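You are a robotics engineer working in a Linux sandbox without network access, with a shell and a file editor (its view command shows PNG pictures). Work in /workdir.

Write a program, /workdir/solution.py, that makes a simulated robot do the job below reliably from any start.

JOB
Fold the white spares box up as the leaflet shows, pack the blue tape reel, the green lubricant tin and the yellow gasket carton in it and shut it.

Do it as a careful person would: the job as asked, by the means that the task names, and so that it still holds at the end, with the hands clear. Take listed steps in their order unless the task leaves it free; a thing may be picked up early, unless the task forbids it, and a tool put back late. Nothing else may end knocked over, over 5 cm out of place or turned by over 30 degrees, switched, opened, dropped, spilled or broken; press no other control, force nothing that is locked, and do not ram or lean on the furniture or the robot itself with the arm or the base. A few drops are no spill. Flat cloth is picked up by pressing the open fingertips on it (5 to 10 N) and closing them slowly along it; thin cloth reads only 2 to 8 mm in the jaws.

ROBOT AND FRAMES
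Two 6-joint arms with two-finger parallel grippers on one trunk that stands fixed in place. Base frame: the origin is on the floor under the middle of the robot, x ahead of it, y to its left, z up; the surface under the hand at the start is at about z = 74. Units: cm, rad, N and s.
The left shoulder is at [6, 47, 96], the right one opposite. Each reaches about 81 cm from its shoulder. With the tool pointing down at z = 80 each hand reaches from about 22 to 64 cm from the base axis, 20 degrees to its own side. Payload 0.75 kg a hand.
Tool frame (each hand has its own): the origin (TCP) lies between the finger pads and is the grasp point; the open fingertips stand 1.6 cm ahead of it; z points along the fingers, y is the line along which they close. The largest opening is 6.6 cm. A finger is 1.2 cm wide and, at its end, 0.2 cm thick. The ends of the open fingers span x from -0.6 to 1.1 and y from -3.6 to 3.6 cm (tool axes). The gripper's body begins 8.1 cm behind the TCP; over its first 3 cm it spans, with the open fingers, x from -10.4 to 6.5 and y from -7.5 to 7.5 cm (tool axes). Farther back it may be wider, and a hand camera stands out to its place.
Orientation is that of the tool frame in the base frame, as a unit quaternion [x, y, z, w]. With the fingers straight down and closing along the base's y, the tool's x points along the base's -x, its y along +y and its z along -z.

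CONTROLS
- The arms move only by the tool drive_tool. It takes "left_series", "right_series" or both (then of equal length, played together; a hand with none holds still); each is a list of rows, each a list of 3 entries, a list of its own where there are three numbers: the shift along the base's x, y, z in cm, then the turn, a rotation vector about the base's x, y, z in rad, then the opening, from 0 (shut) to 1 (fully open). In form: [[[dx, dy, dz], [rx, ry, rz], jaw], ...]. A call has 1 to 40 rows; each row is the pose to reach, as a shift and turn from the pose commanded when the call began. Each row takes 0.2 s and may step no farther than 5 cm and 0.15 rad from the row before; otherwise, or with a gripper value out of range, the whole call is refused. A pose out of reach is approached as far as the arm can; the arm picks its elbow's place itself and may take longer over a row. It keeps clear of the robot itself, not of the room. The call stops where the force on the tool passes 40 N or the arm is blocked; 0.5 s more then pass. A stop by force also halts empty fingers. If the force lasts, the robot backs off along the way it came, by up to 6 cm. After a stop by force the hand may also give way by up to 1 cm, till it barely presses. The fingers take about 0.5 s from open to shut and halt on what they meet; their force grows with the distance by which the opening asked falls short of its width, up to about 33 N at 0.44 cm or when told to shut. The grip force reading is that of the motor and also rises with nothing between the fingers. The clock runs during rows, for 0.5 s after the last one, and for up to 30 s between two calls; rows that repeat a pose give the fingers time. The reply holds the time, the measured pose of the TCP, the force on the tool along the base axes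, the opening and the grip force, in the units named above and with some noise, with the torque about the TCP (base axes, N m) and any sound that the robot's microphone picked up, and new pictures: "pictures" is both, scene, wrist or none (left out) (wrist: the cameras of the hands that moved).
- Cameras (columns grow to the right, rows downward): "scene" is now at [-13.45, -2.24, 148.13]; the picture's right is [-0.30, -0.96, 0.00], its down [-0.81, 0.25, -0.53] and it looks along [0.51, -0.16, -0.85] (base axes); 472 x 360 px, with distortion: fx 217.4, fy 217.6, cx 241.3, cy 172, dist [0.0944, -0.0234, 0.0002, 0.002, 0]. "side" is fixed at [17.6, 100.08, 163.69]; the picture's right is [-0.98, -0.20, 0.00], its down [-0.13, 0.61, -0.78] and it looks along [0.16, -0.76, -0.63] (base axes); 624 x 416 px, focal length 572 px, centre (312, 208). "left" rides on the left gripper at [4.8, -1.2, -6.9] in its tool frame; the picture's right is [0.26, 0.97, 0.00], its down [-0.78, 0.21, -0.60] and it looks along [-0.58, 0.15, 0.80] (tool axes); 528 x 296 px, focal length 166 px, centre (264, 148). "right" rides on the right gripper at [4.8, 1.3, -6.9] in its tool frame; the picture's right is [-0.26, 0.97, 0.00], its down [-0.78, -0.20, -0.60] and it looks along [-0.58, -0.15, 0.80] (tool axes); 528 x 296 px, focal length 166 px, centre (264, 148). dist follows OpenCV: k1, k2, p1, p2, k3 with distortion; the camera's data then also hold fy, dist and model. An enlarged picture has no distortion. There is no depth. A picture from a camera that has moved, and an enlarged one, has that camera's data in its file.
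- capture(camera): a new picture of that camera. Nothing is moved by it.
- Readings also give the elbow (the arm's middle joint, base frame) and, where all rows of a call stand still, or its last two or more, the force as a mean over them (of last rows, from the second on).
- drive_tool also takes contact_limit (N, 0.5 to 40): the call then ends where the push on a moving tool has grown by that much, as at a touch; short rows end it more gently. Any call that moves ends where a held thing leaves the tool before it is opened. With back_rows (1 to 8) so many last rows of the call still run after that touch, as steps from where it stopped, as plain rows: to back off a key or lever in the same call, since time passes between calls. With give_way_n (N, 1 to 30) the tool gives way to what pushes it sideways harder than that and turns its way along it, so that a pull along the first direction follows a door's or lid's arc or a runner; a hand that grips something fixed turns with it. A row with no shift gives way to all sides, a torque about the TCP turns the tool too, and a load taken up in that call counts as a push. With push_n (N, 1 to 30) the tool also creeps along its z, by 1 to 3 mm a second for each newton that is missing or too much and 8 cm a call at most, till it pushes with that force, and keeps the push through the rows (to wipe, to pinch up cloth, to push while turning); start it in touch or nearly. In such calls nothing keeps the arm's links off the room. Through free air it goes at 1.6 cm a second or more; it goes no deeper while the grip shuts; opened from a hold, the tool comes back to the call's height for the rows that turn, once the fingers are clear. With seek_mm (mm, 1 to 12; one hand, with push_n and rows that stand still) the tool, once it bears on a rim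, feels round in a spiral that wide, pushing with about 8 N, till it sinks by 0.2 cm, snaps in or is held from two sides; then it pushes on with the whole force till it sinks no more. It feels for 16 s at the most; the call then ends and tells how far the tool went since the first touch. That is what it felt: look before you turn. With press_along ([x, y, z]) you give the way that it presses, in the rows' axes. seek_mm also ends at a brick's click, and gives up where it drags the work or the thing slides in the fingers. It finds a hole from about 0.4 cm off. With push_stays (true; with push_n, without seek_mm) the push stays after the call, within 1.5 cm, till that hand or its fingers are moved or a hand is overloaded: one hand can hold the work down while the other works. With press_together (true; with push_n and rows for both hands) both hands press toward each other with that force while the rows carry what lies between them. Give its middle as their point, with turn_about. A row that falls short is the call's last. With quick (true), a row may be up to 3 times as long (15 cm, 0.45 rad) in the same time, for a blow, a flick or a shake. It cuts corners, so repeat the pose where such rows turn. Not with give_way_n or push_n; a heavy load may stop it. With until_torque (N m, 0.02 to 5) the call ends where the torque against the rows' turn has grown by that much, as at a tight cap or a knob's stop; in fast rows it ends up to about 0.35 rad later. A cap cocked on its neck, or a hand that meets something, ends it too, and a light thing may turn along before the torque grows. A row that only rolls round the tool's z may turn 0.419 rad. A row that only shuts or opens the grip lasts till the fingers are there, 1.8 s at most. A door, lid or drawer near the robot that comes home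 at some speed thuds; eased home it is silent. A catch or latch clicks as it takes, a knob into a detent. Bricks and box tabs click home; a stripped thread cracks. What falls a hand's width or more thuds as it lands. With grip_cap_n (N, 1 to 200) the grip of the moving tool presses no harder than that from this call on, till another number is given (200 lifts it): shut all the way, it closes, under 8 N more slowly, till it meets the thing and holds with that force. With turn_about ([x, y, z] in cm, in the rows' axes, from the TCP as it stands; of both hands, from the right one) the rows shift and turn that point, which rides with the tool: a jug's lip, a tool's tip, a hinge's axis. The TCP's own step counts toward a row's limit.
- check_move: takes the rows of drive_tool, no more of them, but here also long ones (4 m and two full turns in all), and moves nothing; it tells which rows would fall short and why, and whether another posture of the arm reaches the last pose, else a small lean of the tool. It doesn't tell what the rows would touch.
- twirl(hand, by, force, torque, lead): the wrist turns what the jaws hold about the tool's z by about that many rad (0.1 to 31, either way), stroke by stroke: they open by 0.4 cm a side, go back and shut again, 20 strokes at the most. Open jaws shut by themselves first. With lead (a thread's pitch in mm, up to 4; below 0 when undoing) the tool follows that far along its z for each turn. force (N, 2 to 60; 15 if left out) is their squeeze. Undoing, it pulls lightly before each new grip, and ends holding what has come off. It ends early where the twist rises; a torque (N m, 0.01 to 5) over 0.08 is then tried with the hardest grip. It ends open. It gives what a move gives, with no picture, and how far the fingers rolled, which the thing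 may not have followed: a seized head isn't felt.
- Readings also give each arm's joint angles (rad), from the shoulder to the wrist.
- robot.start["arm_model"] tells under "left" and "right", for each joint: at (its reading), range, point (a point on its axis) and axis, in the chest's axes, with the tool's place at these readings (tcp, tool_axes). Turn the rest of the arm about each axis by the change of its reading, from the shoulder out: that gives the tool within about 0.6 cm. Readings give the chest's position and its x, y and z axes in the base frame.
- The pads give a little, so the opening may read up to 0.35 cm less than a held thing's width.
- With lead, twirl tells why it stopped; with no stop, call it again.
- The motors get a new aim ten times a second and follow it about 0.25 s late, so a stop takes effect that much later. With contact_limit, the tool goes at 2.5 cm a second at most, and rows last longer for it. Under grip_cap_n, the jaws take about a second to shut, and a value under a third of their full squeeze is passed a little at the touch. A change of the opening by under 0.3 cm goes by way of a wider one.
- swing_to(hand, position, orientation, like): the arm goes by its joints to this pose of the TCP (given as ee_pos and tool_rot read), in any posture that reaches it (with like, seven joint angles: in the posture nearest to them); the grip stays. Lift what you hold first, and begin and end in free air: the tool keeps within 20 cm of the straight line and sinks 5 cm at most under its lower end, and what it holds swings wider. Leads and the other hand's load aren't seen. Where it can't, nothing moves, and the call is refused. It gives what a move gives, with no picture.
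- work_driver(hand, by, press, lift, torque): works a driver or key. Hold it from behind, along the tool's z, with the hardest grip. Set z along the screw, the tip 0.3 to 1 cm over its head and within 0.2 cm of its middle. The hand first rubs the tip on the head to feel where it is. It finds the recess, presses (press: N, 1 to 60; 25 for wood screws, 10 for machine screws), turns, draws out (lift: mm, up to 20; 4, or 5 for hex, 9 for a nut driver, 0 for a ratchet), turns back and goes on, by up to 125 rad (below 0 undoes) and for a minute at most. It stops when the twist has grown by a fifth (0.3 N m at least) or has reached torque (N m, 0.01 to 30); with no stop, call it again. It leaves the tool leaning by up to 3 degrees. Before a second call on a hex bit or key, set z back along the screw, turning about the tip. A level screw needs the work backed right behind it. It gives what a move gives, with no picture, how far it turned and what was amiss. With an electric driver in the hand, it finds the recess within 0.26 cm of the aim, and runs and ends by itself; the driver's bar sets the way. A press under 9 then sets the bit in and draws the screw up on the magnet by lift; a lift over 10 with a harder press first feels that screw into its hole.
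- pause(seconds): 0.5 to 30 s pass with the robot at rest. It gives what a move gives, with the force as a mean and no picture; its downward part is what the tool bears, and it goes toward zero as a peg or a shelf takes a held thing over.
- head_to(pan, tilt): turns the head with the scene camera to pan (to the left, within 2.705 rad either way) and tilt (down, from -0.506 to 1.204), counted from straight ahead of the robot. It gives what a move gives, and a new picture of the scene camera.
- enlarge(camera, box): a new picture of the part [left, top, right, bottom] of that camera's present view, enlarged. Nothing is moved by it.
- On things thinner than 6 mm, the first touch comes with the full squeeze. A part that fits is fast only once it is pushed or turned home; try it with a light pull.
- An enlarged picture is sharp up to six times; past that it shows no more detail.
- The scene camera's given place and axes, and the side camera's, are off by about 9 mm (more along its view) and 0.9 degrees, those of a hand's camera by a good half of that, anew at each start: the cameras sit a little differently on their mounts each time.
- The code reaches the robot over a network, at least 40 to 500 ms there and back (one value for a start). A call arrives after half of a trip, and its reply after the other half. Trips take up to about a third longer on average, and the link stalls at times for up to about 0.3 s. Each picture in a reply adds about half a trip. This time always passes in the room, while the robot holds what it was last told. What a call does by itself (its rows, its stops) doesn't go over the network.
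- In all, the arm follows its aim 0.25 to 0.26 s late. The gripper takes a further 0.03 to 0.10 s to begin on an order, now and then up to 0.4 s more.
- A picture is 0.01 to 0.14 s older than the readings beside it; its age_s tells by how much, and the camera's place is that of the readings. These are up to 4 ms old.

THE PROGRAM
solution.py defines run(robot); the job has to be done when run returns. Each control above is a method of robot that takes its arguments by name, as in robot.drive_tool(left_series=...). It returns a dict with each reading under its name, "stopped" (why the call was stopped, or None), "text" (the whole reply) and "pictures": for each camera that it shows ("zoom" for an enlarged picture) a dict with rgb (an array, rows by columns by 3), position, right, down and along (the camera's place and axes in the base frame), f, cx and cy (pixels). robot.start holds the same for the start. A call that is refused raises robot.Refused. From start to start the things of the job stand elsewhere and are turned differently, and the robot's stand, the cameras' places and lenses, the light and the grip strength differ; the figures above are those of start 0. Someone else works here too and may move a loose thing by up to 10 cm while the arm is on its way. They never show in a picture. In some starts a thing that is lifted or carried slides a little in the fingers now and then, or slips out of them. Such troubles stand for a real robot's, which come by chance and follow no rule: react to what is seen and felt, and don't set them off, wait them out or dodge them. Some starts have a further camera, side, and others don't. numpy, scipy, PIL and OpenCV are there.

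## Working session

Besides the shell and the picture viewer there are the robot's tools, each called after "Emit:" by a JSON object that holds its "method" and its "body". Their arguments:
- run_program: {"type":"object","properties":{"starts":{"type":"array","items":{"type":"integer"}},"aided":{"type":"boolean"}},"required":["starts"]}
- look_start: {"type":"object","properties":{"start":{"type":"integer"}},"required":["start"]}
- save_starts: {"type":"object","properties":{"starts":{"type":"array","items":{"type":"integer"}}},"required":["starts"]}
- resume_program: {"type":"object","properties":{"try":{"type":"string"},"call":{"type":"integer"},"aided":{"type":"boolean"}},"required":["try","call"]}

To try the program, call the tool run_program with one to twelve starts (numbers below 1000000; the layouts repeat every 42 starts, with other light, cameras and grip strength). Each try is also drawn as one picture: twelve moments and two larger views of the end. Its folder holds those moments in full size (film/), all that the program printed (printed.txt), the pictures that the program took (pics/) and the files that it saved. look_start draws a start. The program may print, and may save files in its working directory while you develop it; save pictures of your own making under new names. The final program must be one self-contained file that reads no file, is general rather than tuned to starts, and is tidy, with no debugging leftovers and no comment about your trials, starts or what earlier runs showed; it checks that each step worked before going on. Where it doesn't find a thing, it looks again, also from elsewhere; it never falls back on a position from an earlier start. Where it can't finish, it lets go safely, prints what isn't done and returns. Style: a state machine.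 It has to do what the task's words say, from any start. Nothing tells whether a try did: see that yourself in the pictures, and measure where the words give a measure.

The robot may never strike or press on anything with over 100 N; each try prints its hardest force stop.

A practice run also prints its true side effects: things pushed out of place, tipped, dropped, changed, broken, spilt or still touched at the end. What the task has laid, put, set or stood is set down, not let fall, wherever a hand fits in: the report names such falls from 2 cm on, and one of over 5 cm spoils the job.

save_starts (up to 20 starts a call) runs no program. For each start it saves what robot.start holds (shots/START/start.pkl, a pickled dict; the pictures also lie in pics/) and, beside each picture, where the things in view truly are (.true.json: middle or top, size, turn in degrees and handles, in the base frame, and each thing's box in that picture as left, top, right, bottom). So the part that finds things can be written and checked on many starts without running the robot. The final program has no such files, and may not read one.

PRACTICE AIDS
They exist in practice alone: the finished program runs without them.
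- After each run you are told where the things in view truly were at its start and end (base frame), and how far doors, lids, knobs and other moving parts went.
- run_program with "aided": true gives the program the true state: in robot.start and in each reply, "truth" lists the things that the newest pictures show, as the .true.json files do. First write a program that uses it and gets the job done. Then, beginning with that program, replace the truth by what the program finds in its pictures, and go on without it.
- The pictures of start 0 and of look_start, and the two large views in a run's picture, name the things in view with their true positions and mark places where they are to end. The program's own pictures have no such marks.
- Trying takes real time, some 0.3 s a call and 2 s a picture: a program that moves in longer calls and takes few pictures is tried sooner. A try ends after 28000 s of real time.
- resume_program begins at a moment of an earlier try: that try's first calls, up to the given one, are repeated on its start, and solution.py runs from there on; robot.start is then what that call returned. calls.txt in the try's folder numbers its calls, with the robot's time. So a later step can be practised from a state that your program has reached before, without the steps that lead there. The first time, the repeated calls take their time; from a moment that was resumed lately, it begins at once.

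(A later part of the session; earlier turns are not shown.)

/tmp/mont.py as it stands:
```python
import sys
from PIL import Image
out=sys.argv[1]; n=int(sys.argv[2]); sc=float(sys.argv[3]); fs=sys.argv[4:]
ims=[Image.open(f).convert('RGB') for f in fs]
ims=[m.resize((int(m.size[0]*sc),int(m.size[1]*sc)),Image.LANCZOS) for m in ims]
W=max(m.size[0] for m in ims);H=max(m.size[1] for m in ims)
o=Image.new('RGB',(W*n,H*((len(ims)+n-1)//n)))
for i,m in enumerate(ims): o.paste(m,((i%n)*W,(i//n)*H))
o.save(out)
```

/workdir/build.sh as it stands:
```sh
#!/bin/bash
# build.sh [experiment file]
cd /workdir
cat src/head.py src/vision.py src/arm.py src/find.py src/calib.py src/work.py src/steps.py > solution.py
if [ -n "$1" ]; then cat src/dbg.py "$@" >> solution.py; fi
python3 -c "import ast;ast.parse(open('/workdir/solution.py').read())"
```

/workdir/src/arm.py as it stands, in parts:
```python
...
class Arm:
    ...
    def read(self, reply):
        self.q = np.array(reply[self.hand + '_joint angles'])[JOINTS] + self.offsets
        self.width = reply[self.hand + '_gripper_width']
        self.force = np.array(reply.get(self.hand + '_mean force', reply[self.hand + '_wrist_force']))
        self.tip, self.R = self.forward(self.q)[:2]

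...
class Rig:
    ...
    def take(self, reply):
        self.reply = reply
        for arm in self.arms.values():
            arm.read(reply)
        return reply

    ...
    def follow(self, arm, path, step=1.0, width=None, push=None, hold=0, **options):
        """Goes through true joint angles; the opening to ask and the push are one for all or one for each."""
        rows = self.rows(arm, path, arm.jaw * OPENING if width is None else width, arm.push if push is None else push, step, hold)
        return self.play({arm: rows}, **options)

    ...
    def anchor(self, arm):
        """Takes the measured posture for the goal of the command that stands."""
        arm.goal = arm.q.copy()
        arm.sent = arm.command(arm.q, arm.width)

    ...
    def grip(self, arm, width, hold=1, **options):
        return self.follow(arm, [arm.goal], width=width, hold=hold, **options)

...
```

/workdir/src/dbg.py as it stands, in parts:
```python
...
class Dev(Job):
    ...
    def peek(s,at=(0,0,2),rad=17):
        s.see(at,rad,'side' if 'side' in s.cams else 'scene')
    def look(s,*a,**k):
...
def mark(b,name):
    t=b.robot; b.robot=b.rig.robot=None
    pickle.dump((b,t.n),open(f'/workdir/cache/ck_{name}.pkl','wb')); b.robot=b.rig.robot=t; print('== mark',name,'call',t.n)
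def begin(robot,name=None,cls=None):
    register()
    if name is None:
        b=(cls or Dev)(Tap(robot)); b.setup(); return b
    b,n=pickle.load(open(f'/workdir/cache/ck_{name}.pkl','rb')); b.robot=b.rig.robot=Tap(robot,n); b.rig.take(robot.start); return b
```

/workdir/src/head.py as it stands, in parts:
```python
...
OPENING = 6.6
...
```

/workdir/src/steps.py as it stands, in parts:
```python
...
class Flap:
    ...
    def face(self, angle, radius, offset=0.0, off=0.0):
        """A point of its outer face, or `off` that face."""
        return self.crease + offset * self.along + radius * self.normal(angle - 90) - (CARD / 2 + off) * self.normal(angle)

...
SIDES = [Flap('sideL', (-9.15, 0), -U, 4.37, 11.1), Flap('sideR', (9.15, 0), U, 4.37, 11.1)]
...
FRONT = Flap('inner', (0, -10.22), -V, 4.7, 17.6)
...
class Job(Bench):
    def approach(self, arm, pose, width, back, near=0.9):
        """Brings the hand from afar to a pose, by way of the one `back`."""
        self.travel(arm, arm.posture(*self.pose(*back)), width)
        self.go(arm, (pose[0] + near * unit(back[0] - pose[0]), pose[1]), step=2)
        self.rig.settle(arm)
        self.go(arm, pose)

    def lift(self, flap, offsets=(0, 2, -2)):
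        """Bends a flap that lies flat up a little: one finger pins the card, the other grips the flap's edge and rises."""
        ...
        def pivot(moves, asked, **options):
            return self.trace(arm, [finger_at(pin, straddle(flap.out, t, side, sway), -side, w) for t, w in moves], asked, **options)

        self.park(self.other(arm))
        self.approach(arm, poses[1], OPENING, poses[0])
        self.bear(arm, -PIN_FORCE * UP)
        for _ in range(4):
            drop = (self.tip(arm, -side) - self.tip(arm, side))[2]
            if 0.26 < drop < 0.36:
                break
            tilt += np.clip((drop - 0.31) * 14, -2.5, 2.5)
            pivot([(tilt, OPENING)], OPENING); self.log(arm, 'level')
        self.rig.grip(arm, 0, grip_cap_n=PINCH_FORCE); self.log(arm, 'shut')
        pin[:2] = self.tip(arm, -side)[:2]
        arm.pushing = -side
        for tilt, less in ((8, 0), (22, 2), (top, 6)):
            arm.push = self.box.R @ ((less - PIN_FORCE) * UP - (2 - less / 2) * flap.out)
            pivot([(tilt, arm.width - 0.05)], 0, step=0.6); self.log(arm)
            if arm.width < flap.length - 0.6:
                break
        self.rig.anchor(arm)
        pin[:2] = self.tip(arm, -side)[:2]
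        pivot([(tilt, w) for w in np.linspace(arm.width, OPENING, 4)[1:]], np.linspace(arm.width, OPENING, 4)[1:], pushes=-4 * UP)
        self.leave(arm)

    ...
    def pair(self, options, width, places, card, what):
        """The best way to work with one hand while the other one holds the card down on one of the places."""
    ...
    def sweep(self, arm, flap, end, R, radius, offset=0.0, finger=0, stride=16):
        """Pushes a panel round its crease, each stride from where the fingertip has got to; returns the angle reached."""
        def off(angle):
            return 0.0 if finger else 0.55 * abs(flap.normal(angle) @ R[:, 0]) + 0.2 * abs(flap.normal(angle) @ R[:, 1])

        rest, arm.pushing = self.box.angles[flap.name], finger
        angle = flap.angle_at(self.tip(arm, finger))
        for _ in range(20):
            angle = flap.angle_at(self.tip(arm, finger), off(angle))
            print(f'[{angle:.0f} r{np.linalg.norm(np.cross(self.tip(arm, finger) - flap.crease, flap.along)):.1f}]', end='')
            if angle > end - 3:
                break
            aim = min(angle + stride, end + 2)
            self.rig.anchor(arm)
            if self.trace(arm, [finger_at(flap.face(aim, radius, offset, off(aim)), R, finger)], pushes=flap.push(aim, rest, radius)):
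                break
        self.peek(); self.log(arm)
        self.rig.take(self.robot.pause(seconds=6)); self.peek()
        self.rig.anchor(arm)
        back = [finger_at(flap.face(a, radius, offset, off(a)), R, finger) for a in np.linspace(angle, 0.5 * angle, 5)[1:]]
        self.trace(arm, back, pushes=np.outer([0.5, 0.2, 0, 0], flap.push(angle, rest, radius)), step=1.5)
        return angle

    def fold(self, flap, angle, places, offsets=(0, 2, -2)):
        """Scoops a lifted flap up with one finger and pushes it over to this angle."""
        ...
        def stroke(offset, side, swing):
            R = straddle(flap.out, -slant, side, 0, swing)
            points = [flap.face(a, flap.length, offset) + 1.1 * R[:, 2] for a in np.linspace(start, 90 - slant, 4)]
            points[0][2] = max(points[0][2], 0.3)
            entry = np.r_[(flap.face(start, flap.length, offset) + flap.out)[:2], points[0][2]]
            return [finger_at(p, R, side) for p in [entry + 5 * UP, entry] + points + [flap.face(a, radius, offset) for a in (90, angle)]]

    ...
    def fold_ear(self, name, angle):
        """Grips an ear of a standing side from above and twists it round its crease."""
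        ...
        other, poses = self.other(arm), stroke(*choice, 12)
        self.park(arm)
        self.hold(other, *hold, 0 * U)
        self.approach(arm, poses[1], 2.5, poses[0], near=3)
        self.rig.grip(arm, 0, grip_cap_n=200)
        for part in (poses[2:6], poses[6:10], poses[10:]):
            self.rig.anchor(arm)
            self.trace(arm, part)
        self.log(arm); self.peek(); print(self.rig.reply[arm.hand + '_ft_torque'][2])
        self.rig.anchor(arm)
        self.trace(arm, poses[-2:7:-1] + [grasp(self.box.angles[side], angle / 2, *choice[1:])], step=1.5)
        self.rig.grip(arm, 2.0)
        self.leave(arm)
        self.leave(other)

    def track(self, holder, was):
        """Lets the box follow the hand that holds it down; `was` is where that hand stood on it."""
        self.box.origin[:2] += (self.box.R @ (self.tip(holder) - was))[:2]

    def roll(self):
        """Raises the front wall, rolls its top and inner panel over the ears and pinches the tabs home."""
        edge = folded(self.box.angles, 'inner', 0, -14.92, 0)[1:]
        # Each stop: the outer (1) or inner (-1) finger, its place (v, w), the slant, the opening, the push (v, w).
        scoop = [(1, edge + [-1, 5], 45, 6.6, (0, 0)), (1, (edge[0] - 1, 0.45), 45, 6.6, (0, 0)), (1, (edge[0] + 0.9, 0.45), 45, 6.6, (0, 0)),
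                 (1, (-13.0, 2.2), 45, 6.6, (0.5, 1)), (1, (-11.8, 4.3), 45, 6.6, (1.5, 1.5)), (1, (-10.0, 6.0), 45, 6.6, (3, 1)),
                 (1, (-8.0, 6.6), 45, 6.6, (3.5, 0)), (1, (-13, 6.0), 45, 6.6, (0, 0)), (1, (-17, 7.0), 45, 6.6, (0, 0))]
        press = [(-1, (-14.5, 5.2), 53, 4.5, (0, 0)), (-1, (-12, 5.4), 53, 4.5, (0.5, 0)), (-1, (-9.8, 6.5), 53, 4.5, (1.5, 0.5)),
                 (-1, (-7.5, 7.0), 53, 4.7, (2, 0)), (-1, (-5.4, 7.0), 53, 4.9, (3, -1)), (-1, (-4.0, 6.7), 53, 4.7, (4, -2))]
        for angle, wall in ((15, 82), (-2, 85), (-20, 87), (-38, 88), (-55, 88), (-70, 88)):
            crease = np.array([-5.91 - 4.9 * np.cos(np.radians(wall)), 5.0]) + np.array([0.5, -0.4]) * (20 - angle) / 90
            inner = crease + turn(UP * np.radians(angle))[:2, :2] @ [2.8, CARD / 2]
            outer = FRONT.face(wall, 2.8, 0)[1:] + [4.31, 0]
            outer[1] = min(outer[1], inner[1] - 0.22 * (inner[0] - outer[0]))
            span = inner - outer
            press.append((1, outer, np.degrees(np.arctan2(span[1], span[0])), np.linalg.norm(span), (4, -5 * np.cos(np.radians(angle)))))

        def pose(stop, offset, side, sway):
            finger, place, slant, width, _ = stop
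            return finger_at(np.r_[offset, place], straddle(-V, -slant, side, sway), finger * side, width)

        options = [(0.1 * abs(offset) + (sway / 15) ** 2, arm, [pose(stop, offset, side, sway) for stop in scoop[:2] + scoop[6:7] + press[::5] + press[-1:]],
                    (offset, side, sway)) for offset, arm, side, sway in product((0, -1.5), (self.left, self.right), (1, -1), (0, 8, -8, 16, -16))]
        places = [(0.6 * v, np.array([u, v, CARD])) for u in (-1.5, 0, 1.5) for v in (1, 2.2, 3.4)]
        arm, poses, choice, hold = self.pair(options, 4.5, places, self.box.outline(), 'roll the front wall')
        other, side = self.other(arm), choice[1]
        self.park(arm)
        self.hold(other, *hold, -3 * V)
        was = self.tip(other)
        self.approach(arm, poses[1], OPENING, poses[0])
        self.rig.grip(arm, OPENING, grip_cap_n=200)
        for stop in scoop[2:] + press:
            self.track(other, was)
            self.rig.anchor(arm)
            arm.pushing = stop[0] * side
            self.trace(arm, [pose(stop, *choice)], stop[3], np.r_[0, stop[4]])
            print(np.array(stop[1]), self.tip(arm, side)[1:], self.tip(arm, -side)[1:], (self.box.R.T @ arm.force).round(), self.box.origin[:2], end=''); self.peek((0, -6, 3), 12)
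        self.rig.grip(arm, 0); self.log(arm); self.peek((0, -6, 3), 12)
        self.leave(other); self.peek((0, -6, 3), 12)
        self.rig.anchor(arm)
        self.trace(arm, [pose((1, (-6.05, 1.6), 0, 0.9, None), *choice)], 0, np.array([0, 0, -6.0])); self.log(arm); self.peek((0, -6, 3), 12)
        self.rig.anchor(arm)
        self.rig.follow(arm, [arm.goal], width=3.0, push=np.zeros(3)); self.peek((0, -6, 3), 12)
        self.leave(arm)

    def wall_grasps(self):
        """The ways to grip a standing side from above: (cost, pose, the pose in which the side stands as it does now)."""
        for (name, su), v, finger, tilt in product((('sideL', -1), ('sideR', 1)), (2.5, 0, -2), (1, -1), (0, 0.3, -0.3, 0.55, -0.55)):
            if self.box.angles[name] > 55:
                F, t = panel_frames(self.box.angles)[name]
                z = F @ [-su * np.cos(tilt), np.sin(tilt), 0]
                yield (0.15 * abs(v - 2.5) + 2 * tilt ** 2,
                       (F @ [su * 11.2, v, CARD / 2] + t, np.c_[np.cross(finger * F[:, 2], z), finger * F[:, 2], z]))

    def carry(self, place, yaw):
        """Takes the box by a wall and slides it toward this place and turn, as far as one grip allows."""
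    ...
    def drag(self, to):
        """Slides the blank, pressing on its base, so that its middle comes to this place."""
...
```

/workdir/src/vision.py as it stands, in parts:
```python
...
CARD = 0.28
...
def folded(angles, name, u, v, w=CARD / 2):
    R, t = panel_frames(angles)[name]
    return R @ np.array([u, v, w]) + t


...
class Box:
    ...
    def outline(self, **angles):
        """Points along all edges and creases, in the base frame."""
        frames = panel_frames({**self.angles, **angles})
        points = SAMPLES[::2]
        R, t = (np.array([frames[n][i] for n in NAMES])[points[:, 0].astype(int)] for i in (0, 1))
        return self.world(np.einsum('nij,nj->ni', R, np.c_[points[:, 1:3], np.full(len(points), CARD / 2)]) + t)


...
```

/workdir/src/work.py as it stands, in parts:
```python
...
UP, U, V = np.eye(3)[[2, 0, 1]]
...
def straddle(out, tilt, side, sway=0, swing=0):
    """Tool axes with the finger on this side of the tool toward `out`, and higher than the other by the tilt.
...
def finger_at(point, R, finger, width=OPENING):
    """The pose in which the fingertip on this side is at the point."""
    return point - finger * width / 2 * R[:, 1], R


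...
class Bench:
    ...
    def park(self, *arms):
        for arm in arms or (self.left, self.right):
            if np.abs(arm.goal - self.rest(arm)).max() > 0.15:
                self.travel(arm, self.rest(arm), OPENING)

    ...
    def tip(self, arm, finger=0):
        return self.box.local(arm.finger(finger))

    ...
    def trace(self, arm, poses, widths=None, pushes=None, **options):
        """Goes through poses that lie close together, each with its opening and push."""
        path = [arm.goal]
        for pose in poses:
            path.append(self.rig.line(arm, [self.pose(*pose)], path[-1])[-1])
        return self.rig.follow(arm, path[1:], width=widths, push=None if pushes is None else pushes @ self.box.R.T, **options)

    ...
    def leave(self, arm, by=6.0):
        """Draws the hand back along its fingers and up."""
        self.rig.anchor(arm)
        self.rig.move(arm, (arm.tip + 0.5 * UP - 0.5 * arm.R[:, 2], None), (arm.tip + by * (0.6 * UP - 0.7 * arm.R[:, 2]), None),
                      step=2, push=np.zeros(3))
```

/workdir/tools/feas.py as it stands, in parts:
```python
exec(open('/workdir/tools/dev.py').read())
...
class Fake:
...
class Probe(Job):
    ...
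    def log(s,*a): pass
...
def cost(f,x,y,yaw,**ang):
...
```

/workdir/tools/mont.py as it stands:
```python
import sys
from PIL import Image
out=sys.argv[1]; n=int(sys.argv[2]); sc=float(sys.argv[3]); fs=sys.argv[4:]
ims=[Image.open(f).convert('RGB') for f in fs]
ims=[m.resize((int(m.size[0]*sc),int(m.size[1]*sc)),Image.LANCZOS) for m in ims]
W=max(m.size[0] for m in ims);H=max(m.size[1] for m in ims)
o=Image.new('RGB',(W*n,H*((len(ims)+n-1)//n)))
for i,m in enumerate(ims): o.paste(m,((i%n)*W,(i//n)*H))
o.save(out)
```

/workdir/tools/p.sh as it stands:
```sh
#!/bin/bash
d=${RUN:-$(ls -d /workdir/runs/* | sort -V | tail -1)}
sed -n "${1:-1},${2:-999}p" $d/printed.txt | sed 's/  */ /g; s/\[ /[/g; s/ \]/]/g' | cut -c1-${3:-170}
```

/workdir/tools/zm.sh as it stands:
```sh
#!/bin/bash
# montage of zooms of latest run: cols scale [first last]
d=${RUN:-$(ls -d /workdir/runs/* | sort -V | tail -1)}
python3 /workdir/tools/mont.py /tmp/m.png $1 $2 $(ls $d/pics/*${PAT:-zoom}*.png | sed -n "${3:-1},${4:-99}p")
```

View /tmp/m.png

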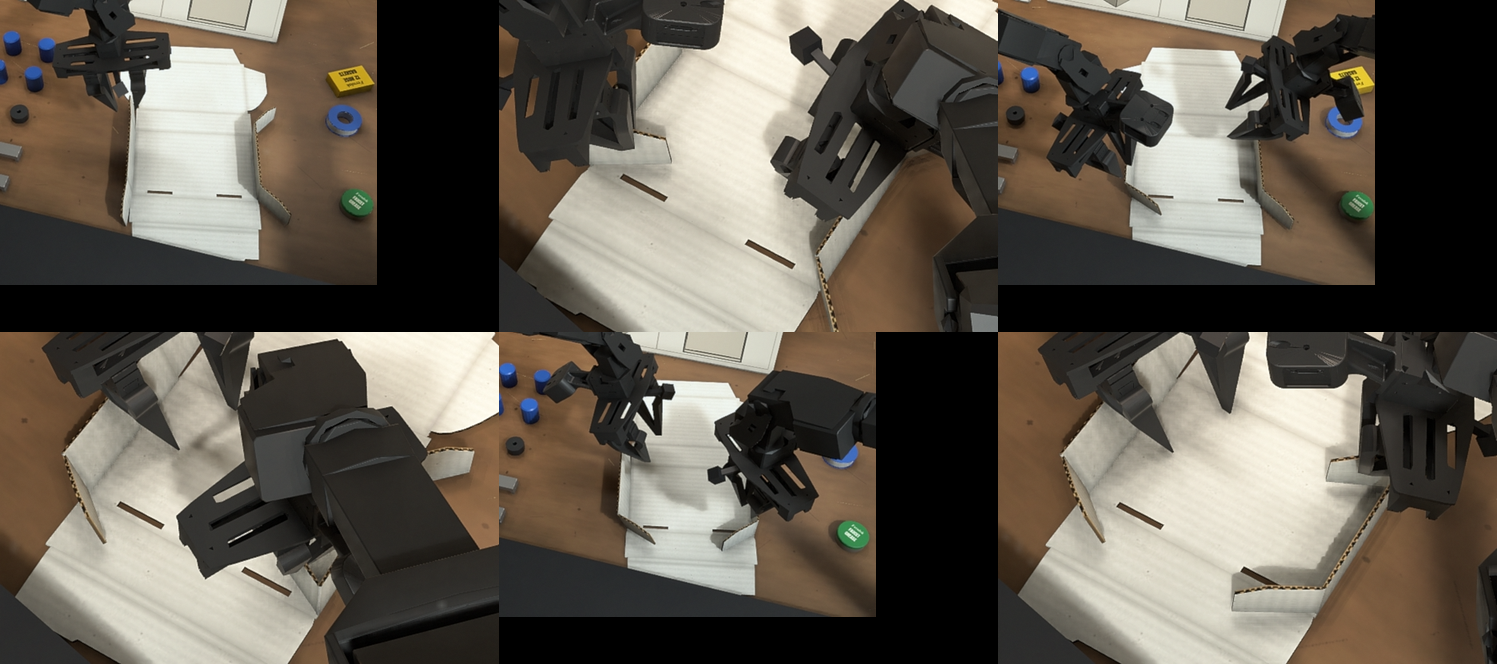

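```bash
cd /workdir; python3 - <<'E'
import re
s=open('src/steps.py').read()
a=s.index("    def roll(self):"); b=s.index("    def wall_grasps(self):")
new='''    def roll(self):
        """Raises the front wall, rolls its top and inner panel over the ears and pinches the tabs home."""
        def on_inner(wall, top, slope, radius=2.3):
            return folded({'front': wall, 'top': top, 'inner': slope - wall - top}, 'inner', 0, -10.88 - radius, 0)[1:]

        def pressing(slope, force):
            return force * np.array([np.sin(np.radians(slope)), np.cos(np.radians(slope))])

        edge = folded(self.box.angles, 'inner', 0, -14.92, 0)[1:]
        # Each stop: the outer (1) or inner (-1) finger, its place (v, w), the slant, the opening, the push (v, w).
        scoop = [(1, edge + [-1, 5], 45, 6.6, (0, 0)), (1, (edge[0] - 1, 0.45), 45, 6.6, (0, 0)), (1, (edge[0] + 0.9, 0.45), 45, 6.6, (0, 0))]
        scoop += [(1, on_inner(wall, top, slope, 2.4), 45, 6.6, pressing(slope, force))
                  for wall, top, slope, force in ((5, 5, 25, 1), (20, 10, 50, 2), (42, 12, 76, 3), (62, 13, 98, 3.5), (80, 15, 122, 4), (86, 15, 145, 4.5))]
        scoop += [(1, (-9, 7.0), 45, 6.6, (0, 0)), (1, (-14, 5.0), 45, 6.6, (0, 0)), (1, (-17.5, 2.0), 45, 6.6, (0, 0))]
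        press = [(-1, (-13, 5.8), 50, 3.6, (0, 0)), (-1, (-10, 5.8), 50, 3.6, (0, 0))]
        press += [(-1, on_inner(wall, 14, slope), 50, 3.6, pressing(slope, force)) for wall, slope, force in ((60, 120, 3), (75, 145, 4.5), (85, 170, 5.5))]
        for top, slope, slant in ((22, 195, 38), (35, 218, 27), (55, 238, 18), (75, 255, 12)):
            inner = on_inner(88, top, slope)
            press.append((-1, inner, slant, (inner[0] + 6.15) / np.cos(np.radians(slant)), (4, -5)))

        def pose(stop, offset, side, sway):
            finger, place, slant, width, _ = stop
            return finger_at(np.r_[offset, place], straddle(-V, -slant, side, sway), finger * side, width)

        options = [(0.1 * abs(offset) + (sway / 15) ** 2, arm, [pose(stop, offset, side, sway) for stop in scoop[:2] + scoop[7:9] + press[::4]],
                    (offset, side, sway)) for offset, arm, side, sway in product((0, -1.5), (self.left, self.right), (1, -1), (0, 8, -8, 16, -16))]
        places = [(0.6 * v, np.array([u, v, CARD])) for u in (-1.5, 0, 1.5) for v in (1, 2.2, 3.4)]
        arm, poses, choice, hold = self.pair(options, 4.5, places, self.box.outline(), 'roll the front wall')
        other, side = self.other(arm), choice[1]
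        self.park(arm)
        self.hold(other, *hold, -3 * V)
        was = self.tip(other)
        self.approach(arm, poses[1], OPENING, poses[0])
        self.rig.grip(arm, OPENING, grip_cap_n=200)
        for stop in scoop[2:] + press:
            self.track(other, was)
            self.rig.anchor(arm)
            arm.pushing = stop[0] * side
            self.trace(arm, [pose(stop, *choice)], stop[3], np.r_[0, stop[4]])
            print(np.array(stop[1]).round(1), self.tip(arm, stop[0] * side)[1:].round(1), arm.width, (self.box.R.T @ arm.force).round(), end=''); self.peek((0, -6, 3), 12)
        self.rig.grip(arm, 0); self.log(arm); self.peek((0, -6, 3), 12)
        self.leave(other); self.peek((0, -6, 3), 12)
        self.rig.anchor(arm)
        self.trace(arm, [pose((1, (-6.05, 1.6), 0, 0.9, None), *choice)], 0, np.array([0, 0, -6.0])); self.log(arm); self.peek((0, -6, 3), 12)
        self.rig.anchor(arm)
        self.rig.follow(arm, [arm.goal], width=3.0, push=np.zeros(3)); self.peek((0, -6, 3), 12)
        self.leave(arm)

'''
s=s[:a]+new+s[b:]
old=s[s.index("            points = [flap.face(a, flap.length, offset) + 1.1"):s.index("            return [finger_at(p, R, side) for p in [entry + 5")]
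s=s.replace(old,'''            points = [flap.face(a, flap.length, offset) + 1.1 * R[:, 2] for a in np.linspace(min(start, 90 - slant), 90 - slant, 4)]
            points[0][2] = max(points[0][2], 0.3)
            entry = np.r_[(flap.face(min(start, 90 - slant), flap.length, offset) + flap.out)[:2], points[0][2]]
''')
s=s.replace("        self.peek(); self.log(arm)\n        self.rig.take(self.robot.pause(seconds=6)); self.peek()\n","        self.rig.take(self.robot.pause(seconds=6)); self.log(arm); self.peek()\n")
s=s.replace("        self.log(arm); self.peek(); print(self.rig.reply[arm.hand + '_ft_torque'][2])\n","        self.rig.take(self.robot.pause(seconds=4)); self.peek()\n")
s=s.replace("pivot([(tilt, OPENING)], OPENING); self.log(arm, 'level')","pivot([(tilt, OPENING)], OPENING)").replace("; self.log(arm, 'shut')","").replace("0, step=0.6); self.log(arm)","0, step=0.6)")
open('src/steps.py','w').write(s)
E
cat > /tmp/e.py <<'E'
def run(robot):
    b=begin(robot); rig=b.rig; L,Rr=b.left,b.right; robot=b.robot
    b.drag(np.array([35.5,3])); b.look()
    for f in SIDES:
        for _ in range(2):
            b.lift(f); b.look()
            if b.box.angles[f.name]>7: break
        b.fold(f,156,[(0.05*(6+u),f.out*u+v*V+CARD*UP) for u in (-5,-2.5,0) for v in (-3,0,3)]); b.look()
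    b.watch=('sideL','sideR')
    for _ in range(3):
        robot.pause(seconds=30); b.look()
    b.watch=()
    mark(b,'sides')
    b.carry(np.array([36.5,3]),np.radians(-80)); b.look()
    for e in ('earFL','earFR','earBR','earBL'):
        b.fold_ear(e,152); b.look()
    mark(b,'ears')
    for _ in range(3):
        b.carry(np.array([35,2.5]),0); b.look()
        if abs(b.box.yaw)<0.1: break
    mark(b,'y0')
    for _ in range(2):
        b.lift(FRONT); b.look()
        if b.box.angles['top']+b.box.angles['inner']>6: break
    mark(b,'lf2')
    b.watch=('front','top','inner')
    b.roll(); b.look(); mark(b,'front')
E
./build.sh /tmp/e.py; cat > /tmp/t.py <<'E'
exec(open('/workdir/tools/feas.py').read())
A=dict(sideL=91,sideR=91,earFL=80,earFR=80,earBL=80,earBR=80,top=3,inner=12)
for x,y in((34.5,2.8),(35,0),(33,4)): print(cost(lambda p:p.roll(),x,y,0,**A))
A=dict(sideL=91,sideR=91,earFL=-44,earFR=-44,earBL=-44,earBR=-44)
for e in ('earFL','earFR','earBR','earBL'): print(cost(lambda p:p.fold_ear(e,152),36.2,3,-79,**A))
E
cat tools/dev.py | head -20; time python3 /tmp/t.py
```

```text
import pickle, os, time, glob, sys, json
for _f in ('head','vision','arm','find','calib','work','steps'):
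    if os.path.exists(f'/workdir/src/{_f}.py'): exec(open(f'/workdir/src/{_f}.py').read())
np.set_printoptions(precision=2,suppress=True,linewidth=200)
def draw(box,view,sc=1.5):
    im=cv2.resize(view.rgb,None,fx=sc,fy=sc,interpolation=cv2.INTER_CUBIC)
    k,w,px,n,t=visible_edges(box,view)
    for p,tt in zip(px,t): cv2.circle(im,tuple(np.round(((p+.5)*sc-.5)*8).astype(int)),9,(255,0,0) if tt else (0,90,255),-1,cv2.LINE_AA,3)
    return im
def sheet(ims,n,out='/tmp/m.png'):
    H=max(i.shape[0] for i in ims);W=max(i.shape[1] for i in ims)
    o=np.zeros((H*((len(ims)+n-1)//n),W*n,3),np.uint8)
    for i,m in enumerate(ims): o[(i//n)*H:(i//n)*H+m.shape[0],(i%n)*W:(i%n)*W+m.shape[1]]=m
    cv2.imwrite(out,o[...,::-1])
def ld(f): return pickle.load(open(f,'rb'))
def truth0(s):
    seen={}
    for f in glob.glob(f'/workdir/shots/{s}/pics/*.true.json'):
        for t in json.load(open(f))['things']: seen[t['name']]=t
    return seen
 7.7r
 7.6r
 8.0r
 3.1l
  -  
 2.3r
 1.5l
real	0m9.177s
user	0m7.290s
sys	0m0.167s
```

```bash
cd /workdir; cat > /tmp/t.py <<'E'
exec(open('/workdir/tools/feas.py').read())
for st in (-44,30):
  A=dict(sideL=91,sideR=91,earFL=st,earFR=st,earBL=st,earBR=st)
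  for x,y,yaw in ((36,3,-79),(36,3,-90),(38,3,-90),(38,8,-90),(36,12,-90),(38,3,-79)):
    print(st,x,y,yaw,*[cost(lambda p:p.fold_ear(e,152),x,y,yaw,**A) for e in ('earFL','earFR','earBR','earBL')])
E
time python3 /tmp/t.py; python3 - <<'E'
import pickle
s=pickle.load(open('/workdir/shots/31/start.pkl','rb'))
print(s['arm_model']['right']['range'])
E
```

```text
-44 36 3 -79  3.3l   -    2.3r  1.5l
-44 36 3 -90  4.3l  3.8r  1.9r  2.3l
-44 38 3 -90  4.5l  3.9r  1.9r  1.9l
-44 38 8 -90 21.7l  3.4r  6.4r  2.1l
-44 36 12 -90 16.4l  4.1r   -    2.1l
-44 38 3 -79  2.9l   -    3.4r  1.2l
30 36 3 -79  2.5l  1.8r  2.7r  1.7l
30 36 3 -90  1.7l  1.6r  2.2r  2.3l
30 38 3 -90  1.6l  1.7r  2.4r  2.2l
30 38 8 -90  2.1l  1.7r  3.2r  2.0l
30 36 12 -90  3.1l  1.8r 24.7l  2.2l
30 38 3 -79  1.9l  1.8r  2.9r  1.6l
[[-3.05433, 3.05433], [-1.81514, 1.22173], [0.0, 0.0], [0.03491, 3.10669], [-3.05433, 3.05433], [-1.8326, 2.19911], [-3.05433, 3.05433]]
real	0m41.504s
user	0m40.960s
sys	0m0.052s
```

```bash
cd /workdir; sed -i 's/b.carry(np.array(\[36.5,3\]),np.radians(-80))/b.carry(np.array([37.5,3]),np.radians(-89))/' /tmp/e.py; ./build.sh /tmp/e.py; grep -n "drag" runs/033_start31/solution.py | tail -2
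```

```text
1101:    def drag(self, to):
1192:    b.park(); b.drag(np.array([35,3])); b.park(); b.look(); mark(b,'a')
```

Emit:
{"method": "run_program", "body": {"starts": [31], "aided": true}}

```text
start 31: the program ran to its end; ended at 672 s after 290 calls; force stops 1, the hardest at 41 N; side effects: spares box front is still touched; spares box inner is still touched; picture: runs/042_start31/film.png
truly, at the start (base frame, cm): white spares box middle [33.6, -0.5, 74.1], turned -74.0 degrees; blue tape reel middle [49.9, -18.2, 74.8], turned -95.0 degrees; white spares box inside top [33.7, -0.5, 74.3], turned -74.0 degrees; green lubricant tin middle [34.8, -20.5, 74.9], turned -124.0 degrees; yellow gasket carton middle [58.3, -18.8, 74.9], turned 120.0 degrees; black diffuser middle [36.1, -34.2, 75.2], turned -90.0 degrees; black diffuser middle [27.3, -34.2, 75.2], turned -90.0 degrees; black diffuser middle [44.9, -34.2, 75.2], turned -90.0 degrees; white spares box back wall middle [41.3, 1.8, 74.1], turned to -0.0 degrees (shut 90.0, open 0.0); white spares box left side middle [30.4, 10.3, 74.1], turned to 0.0 degrees (shut 90.0, open 0.0); white spares box left back ear middle [38.1, 12.6, 74.1], turned to 0.0 degrees (shut 90.0, open 0.0); cream impeller middle [36.1, -43.0, 75.0], turned -73.0 degrees; white spares box front wall middle [25.8, -2.8, 74.1], turned to -0.0 degrees (shut 90.0, open 0.0); white spares box left front ear middle [22.4, 8.0, 74.1], turned to -0.0 degrees (shut 90.0, open 0.0); white spares box wall top middle [23.4, -3.5, 74.1], turned to -0.0 degrees (shut 90.0, open 0.0); cream impeller middle [27.3, -43.0, 75.0], turned -90.0 degrees
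truly, at the end (base frame, cm): white spares box middle [35.6, -0.7, 78.9], turned 0.0 degrees; blue tape reel middle [49.9, -18.2, 74.8], turned -95.0 degrees; white spares box inside top [35.6, -0.5, 79.0], turned 0.0 degrees; green lubricant tin middle [34.8, -20.5, 74.9], turned -124.0 degrees; yellow gasket carton middle [58.3, -18.8, 74.9], turned 120.0 degrees; white spares box inner wall middle [35.6, -4.9, 82.3], turned to 9.4 degrees (shut 90.0, open 0.0); white spares box front wall middle [35.6, -6.5, 82.4], turned to 74.4 degrees (shut 90.0, open 0.0); white spares box wall top middle [35.6, -6.4, 84.3], turned to 136.2 degrees (shut 90.0, open 0.0); white spares box back wall middle [35.5, 7.2, 77.1], turned to 1.6 degrees (shut 90.0, open 0.0); white spares box left back ear middle [28.0, 6.2, 80.0], turned to 68.2 degrees (shut 90.0, open 0.0); white spares box right front ear middle [44.5, -3.0, 81.7], turned to 162.6 degrees (shut 90.0, open 0.0); white spares box lid middle [35.5, 14.6, 75.7], turned to 1.5 degrees (shut 90.0, open 0.0); white spares box left front ear middle [26.7, -3.1, 81.8], turned to 162.6 degrees (shut 90.0, open 0.0); white spares box right side middle [45.3, -0.2, 80.9], turned to 75.3 degrees (shut 90.0, open 0.0); white spares box right back ear middle [42.9, 5.9, 80.0], turned to 76.4 degrees (shut 90.0, open 0.0); white spares box left side middle [25.9, -0.3, 81.0], turned to 75.3 degrees (shut 90.0, open 0.0)
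truly, parts that move: white spares box back wall turns from 90 (shut) to 0 (open) degrees: -0 at the start, -0.2 to 1.6 on the way, 1.6 at the end; white spares box left side turns from 90 (shut) to 0 (open) degrees: 0 at the start, 0 to 161 on the way, 75.3 at the end; white spares box left back ear turns from 90 (shut) to 0 (open) degrees: 0 at the start, -78.9 to 144.2 on the way, 68.2 at the end; white spares box front wall turns from 90 (shut) to 0 (open) degrees: -0 at the start, -0.2 to 108 on the way, 74.4 at the end; white spares box left front ear turns from 90 (shut) to 0 (open) degrees: -0 at the start, -78.9 to 171 on the way, 162.6 at the end; white spares box wall top turns from 90 (shut) to 0 (open) degrees: -0 at the start, -0 to 143.6 on the way, 136.2 at the end; white spares box lid turns from 90 (shut) to 0 (open) degrees: -0 at the start, -0.2 to 1.5 on the way, 1.5 at the end; white spares box left lid wing turns from 90 (shut) to 0 (open) degrees: 0 at the start, 0 to 0.1 on the way, 0.1 at the end
], 0.0, 0) sideR 84 sideL 81 earFR 81 earFL 78 front 47 top 10 inner 20
[-7.9  7. ] [-7.6  7.1] 6.59 [-3. -6.  1.]   see ([34.3, 3.4, 74.1], 0.0, 0) earFR 86 earFL 84 front 67 top 10 inner 20
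[-5.4  7.2] [-5.4  7.1] 6.58 [-4. -7.  4.]   see ([34.3, 3.4, 74.1], 0.0, 0) earFR 89 earFL 89 front 86 top 10 inner 20
[-4.2  6.6] [-4.5  6.5] 6.55 [-5. -8.  8.]   see ([34.3, 3.4, 74.1], 0.0, 0) earFR 102 earFL 98 front 92 top 15 inner 25
[-9.  7.] [-9.2  6.8] 6.59 [ 4.  4. -2.]   see ([34.3, 3.4, 74.1], 0.0, 0) earFR 84 earFL 86 front 58 top 5 inner 14
[-14.   5.] [-13.9   5.1] 6.59 [ 4.  4. -3.]   see ([34.3, 3.4, 74.1], 0.0, 0) front 46 top 4 inner 13
[-17.5   2. ] [-17.6   2. ] 6.59 [0. 1. 2.]   see ([34.3, 3.4, 74.1], 0.0, 0) front 46 top 4 inner 13
[-13.    5.8] [-13.1   5.7] 3.6 [0. 1. 2.]   see ([34.3, 3.4, 74.1], 0.0, 0) front 46 top 4 inner 13
[-10.    5.8] [-10.2   5.8] 3.6 [-3. -4.  2.]   see ([34.3, 3.4, 74.1], 0.0, 0) front 51 top 4 inner 13
[-7.2  6.6] [-6.8  6.5] 3.56 [-4. -5.  2.]   see ([34.3, 3.4, 74.1], 0.0, 0) earFR 88 earFL 88 front 81 top 5 inner 13
[-5.2  6.4] [-5.5  6. ] 3.58 [-5. -7.  5.]   see ([34.3, 3.5, 74.1], 0.0, 0) earFR 96 earFL 94 front 91 top 10 inner 18
[-3.9  5.6] [-4.3  5.5] 3.64 [ -8. -10.  10.]   see ([34.3, 3.5, 74.1], 0.0, 0) sideR 82 sideL 79 earFR 138 earFL 124 front 95 top 35 inner 26
[-3.6  4.6] [-2.9  4.9] 3.26 [ -6. -10.   6.]   see ([34.3, 3.5, 74.1], 0.0, 0) sideR 70 sideL 70 earFR 150 earFL 150 front 104 top 46 inner 24
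[-3.8  3.7] [-2.8  4.7] 2.7 [-5. -6. 10.]   see ([34.4, 3.5, 74.1], 0.0, 0) sideR 68 sideL 68 earFR 152 earFL 152 front 106 top 49 inner 25
[-4.2  3. ] [-2.9  4.2] 2.23 [-2. -1. 12.]   see ([34.4, 3.5, 74.1], 0.0, 0) sideR 64 sideL 64 earFR 165 earFL 165 front 108 top 71 inner 23
[-4.7  2.5] [-3.6  3.4] 1.58 [-3. -1. 18.]   see ([34.4, 3.5, 74.1], 0.0, 0) earFR 171 earFL 171 front 107 top 109 inner 16
 r [ 0.05 -5.22  3.02] [ 0.05 -3.81  3.36] goal [-0.   -5.42  2.3 ] F [-2. -0. 21.] w 1.45 ff 22.9
   see ([34.4, 3.5, 74.1], 0.0, 0) sideR 67 sideL 67 front 106 top 119 inner 7
   see ([34.4, 3.5, 74.1], 0.0, 0) front 105 top 120 inner 6
 r [ 0.06 -5.51  3.25] [ 0.04 -4.51  3.27] goal [-0.  -5.6  1.6] F [-12.  -3.  33.] w 1.0 ff 18.8
   see ([34.4, 3.5, 74.1], 0.0, 0) sideR 74 sideL 74 front 99 top 144 inner -12
   see ([35.0, 0.8, 74.1], 0.0, 0) earFR 167 earFL 167 front 86 top 136 inner 9
   see ([35.6, -0.7, 78.9], 0.0, 13) earFR 163 earFL 163 front 74 top 136 inner 9 back 2
== mark front call 290
```

```bash
cd /workdir; tools/p.sh 1 75 130; ls runs/042_start31/pics/*zoom*.png | wc -l; n=$(ls runs/042_start31/pics/*zoom*.png | wc -l); tools/zm.sh 4 0.6 $((n-19)) $((n))
```

```text
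box [0.37 -0.21 0.] [33.97 -0.71 74.07] -74.4
 l [0.01 2.94 0.31] goal [-0.01 3. 0.38] F [-1. 1. 14.] w 0.0 ff 16.0
 see ([35.3, 3.8, 74.1], -74.0, 0) 
 lift sideL left 0.8 [-7.42 -2. 0.28] 1 0
 STOP 21 stopped in row 2 (left hand): the force on the tool passed its limit at 41 N (the readings are from after the 
 see ([35.5, 3.8, 74.1], -74.0, 0) sideL 22
 pair fold the sideL left [1.8 1.7 0.1 3.4] [-2 1 -15] hold [5. -3. 0.43] [-0.06 0.16 -0.98] 5.0
[47 r3.4][68 r3.4][93 r3.6][111 r3.4][129 r3.1][141 r3.0][150 r3.1][162 r3.2] l [-1.64 0.8 5.74] [-6.07 1.97 1.22] goal [-3.92 1.3
 see ([35.6, 3.7, 74.1], -75.0, 0) sideL 161 earBL -79 earFL -79
 see ([35.5, 3.6, 74.1], -76.0, 0) sideL 95 earBL -44 earFL -44
 lift sideR right 5.2 [7.42 -2. 0.28] -1 7
 see ([35.4, 3.6, 74.1], -76.0, 0) sideR 18
 pair fold the sideR right [1. 0.6 0.3 3.] [2 -1 0] hold [-2.5 -3. 0.43] [0.01 0.17 -0.98] 5.0
[42 r3.0][65 r2.9][96 r3.5][120 r3.9][138 r3.6][148 r3.5][161 r3.6] r [5.75 1.88 1.42] [1.26 1.86 5.92] goal [3.84 2. 3.83] F [7. 
 see ([35.5, 3.7, 74.1], -74.0, 0) sideR 161 earBR -79 earFR -79
 see ([35.3, 3.8, 74.2], -74.0, 0) sideR 95 earBR -45 earFR -44
 see ([35.3, 3.8, 74.2], -74.0, 0) sideR 95 sideL 95
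 see ([35.3, 3.8, 74.2], -74.0, 0) sideR 95 sideL 95
 see ([35.3, 3.8, 74.2], -74.0, 0) sideR 95 sideL 95
== mark sides call 97
 carry left 0.0 1 [-8.98 2.5 2.18] [-0.08 0. -1.]
 l [-6.98 6.25 2.1] goal [-6.99 6.3 2.18] F [-6. -3. 3.] w 0.19 ff 23.6
 see ([37.2, 3.4, 74.1], -88.0, 0) 
 pair fold the earFL left [4.8 3. 1.7 3.1] [88. 1. -0.25] hold [2.5 3. 0.43] [-0.52 -0.08 -0.85] 3.0
 see ([36.8, 3.4, 74.2], -87.0, 0) sideL 80 earBL -36 earFL 146
 see ([36.7, 3.1, 74.2], -87.0, 0) sideL 92 earFL 77
 pair fold the earFR right [4.1 3.1 0.9 3.2] [88. -1. -0.25] hold [-2.5 3. 0.43] [0.52 -0.09 -0.85] 5.0
 see ([36.6, 3.4, 74.1], -87.0, 0) sideR 82 sideL 86 earFR 144
 see ([36.4, 3.6, 74.1], -87.0, 0) sideR 92 earFR 76
 pair fold the earBR right [2.6 0.8 1. 2.1] [88. 1. 0.25] hold [-2.5 0. 0.43] [0.52 -0.12 -0.85] 5.0
 see ([36.4, 3.9, 74.1], -86.0, 0) sideR 85 earBR 143
 see ([36.2, 4.1, 74.2], -86.0, 0) sideR 91 earBR 76
 pair fold the earBL left [2.8 1.7 0.9 2.9] [82. -1. 0.25] hold [2.5 0. 0.43] [-0.37 0.08 -0.93] 5.0
 see ([35.9, 4.0, 74.1], -84.0, 0) sideL 77 earBL 144
 see ([35.8, 3.8, 74.2], -85.0, 0) sideL 83 earBL 68
== mark ears call 199
 carry right 1.4 1 [9.1 -2. 2.19] [0.02 0.3 -0.96]
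 travel via 3 2.8 1.5
 r [3.8 7.69 2.34] goal [3.79 7.62 2.19] F [-8. 8. 1.] w 0.2 ff 22.8
 see ([34.6, 2.8, 74.2], 1.0, 0) 
== mark y0 call 213
 lift inner right 3.2 [-2. -8.82 0.28] -1 7
 see ([34.3, 3.2, 74.2], 0.0, 0) earFL 72 top 3 inner 11
== mark lf2 call 228
 pair roll the front wall right [7.7 1.8 5. 2.1] [0 -1 -8] hold [0. 3.4 0.43] [0.11 -0.52 -0.85] 3.0
[-13.9 0.4] [-14.1 0.4] 6.59 [-4. -4. 1.] see ([34.3, 3.3, 74.1], 0.0, 0) top 3 inner 11
[-13.1 1.5] [-13.2 1.3] 6.59 [1. -2. -4.] see ([34.3, 3.3, 74.1], 0.0, 0) front 5 top 6 inner 16
[-12.2 3.7] [-11.9 3.7] 6.59 [1. -2. -7.] see ([34.3, 3.4, 74.1], 0.0, 0) sideR 88 front 22 top 10 inner 20
[-10.2 5.9] [-9.8 6.1] 6.59 [0. -3. -5.] see ([34.3, 3.4, 74.1], 0.0, 0) sideR 84 sideL 81 earFR 81 earFL 78 front 47 top 10 inner
[-7.9 7.] [-7.6 7.1] 6.59 [-3. -6. 1.] see ([34.3, 3.4, 74.1], 0.0, 0) earFR 86 earFL 84 front 67 top 10 inner 20
[-5.4 7.2] [-5.4 7.1] 6.58 [-4. -7. 4.] see ([34.3, 3.4, 74.1], 0.0, 0) earFR 89 earFL 89 front 86 top 10 inner 20
[-4.2 6.6] [-4.5 6.5] 6.55 [-5. -8. 8.] see ([34.3, 3.4, 74.1], 0.0, 0) earFR 102 earFL 98 front 92 top 15 inner 25
[-9. 7.] [-9.2 6.8] 6.59 [4. 4. -2.] see ([34.3, 3.4, 74.1], 0.0, 0) earFR 84 earFL 86 front 58 top 5 inner 14
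[-14. 5.] [-13.9 5.1] 6.59 [4. 4. -3.] see ([34.3, 3.4, 74.1], 0.0, 0) front 46 top 4 inner 13
[-17.5 2.] [-17.6 2.] 6.59 [0. 1. 2.] see ([34.3, 3.4, 74.1], 0.0, 0) front 46 top 4 inner 13
[-13. 5.8] [-13.1 5.7] 3.6 [0. 1. 2.] see ([34.3, 3.4, 74.1], 0.0, 0) front 46 top 4 inner 13
[-10. 5.8] [-10.2 5.8] 3.6 [-3. -4. 2.] see ([34.3, 3.4, 74.1], 0.0, 0) front 51 top 4 inner 13
[-7.2 6.6] [-6.8 6.5] 3.56 [-4. -5. 2.] see ([34.3, 3.4, 74.1], 0.0, 0) earFR 88 earFL 88 front 81 top 5 inner 13
[-5.2 6.4] [-5.5 6.] 3.58 [-5. -7. 5.] see ([34.3, 3.5, 74.1], 0.0, 0) earFR 96 earFL 94 front 91 top 10 inner 18
[-3.9 5.6] [-4.3 5.5] 3.64 [-8. -10. 10.] see ([34.3, 3.5, 74.1], 0.0, 0) sideR 82 sideL 79 earFR 138 earFL 124 front 95 top 35 in
[-3.6 4.6] [-2.9 4.9] 3.26 [-6. -10. 6.] see ([34.3, 3.5, 74.1], 0.0, 0) sideR 70 sideL 70 earFR 150 earFL 150 front 104 top 46 in
[-3.8 3.7] [-2.8 4.7] 2.7 [-5. -6. 10.] see ([34.4, 3.5, 74.1], 0.0, 0) sideR 68 sideL 68 earFR 152 earFL 152 front 106 top 49 inn
[-4.2 3.] [-2.9 4.2] 2.23 [-2. -1. 12.] see ([34.4, 3.5, 74.1], 0.0, 0) sideR 64 sideL 64 earFR 165 earFL 165 front 108 top 71 inn
[-4.7 2.5] [-3.6 3.4] 1.58 [-3. -1. 18.] see ([34.4, 3.5, 74.1], 0.0, 0) earFR 171 earFL 171 front 107 top 109 inner 16
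 r [0.05 -5.22 3.02] [0.05 -3.81 3.36] goal [-0. -5.42 2.3] F [-2. -0. 21.] w 1.45 ff 22.9
 see ([34.4, 3.5, 74.1], 0.0, 0) sideR 67 sideL 67 front 106 top 119 inner 7
 see ([34.4, 3.5, 74.1], 0.0, 0) front 105 top 120 inner 6
 r [0.06 -5.51 3.25] [0.04 -4.51 3.27] goal [-0. -5.6 1.6] F [-12. -3. 33.] w 1.0 ff 18.8
 see ([34.4, 3.5, 74.1], 0.0, 0) sideR 74 sideL 74 front 99 top 144 inner -12
 see ([35.0, 0.8, 74.1], 0.0, 0) earFR 167 earFL 167 front 86 top 136 inner 9
 see ([35.6, -0.7, 78.9], 0.0, 13) earFR 163 earFL 163 front 74 top 136 inner 9 back 2
== mark front call 290
45
```

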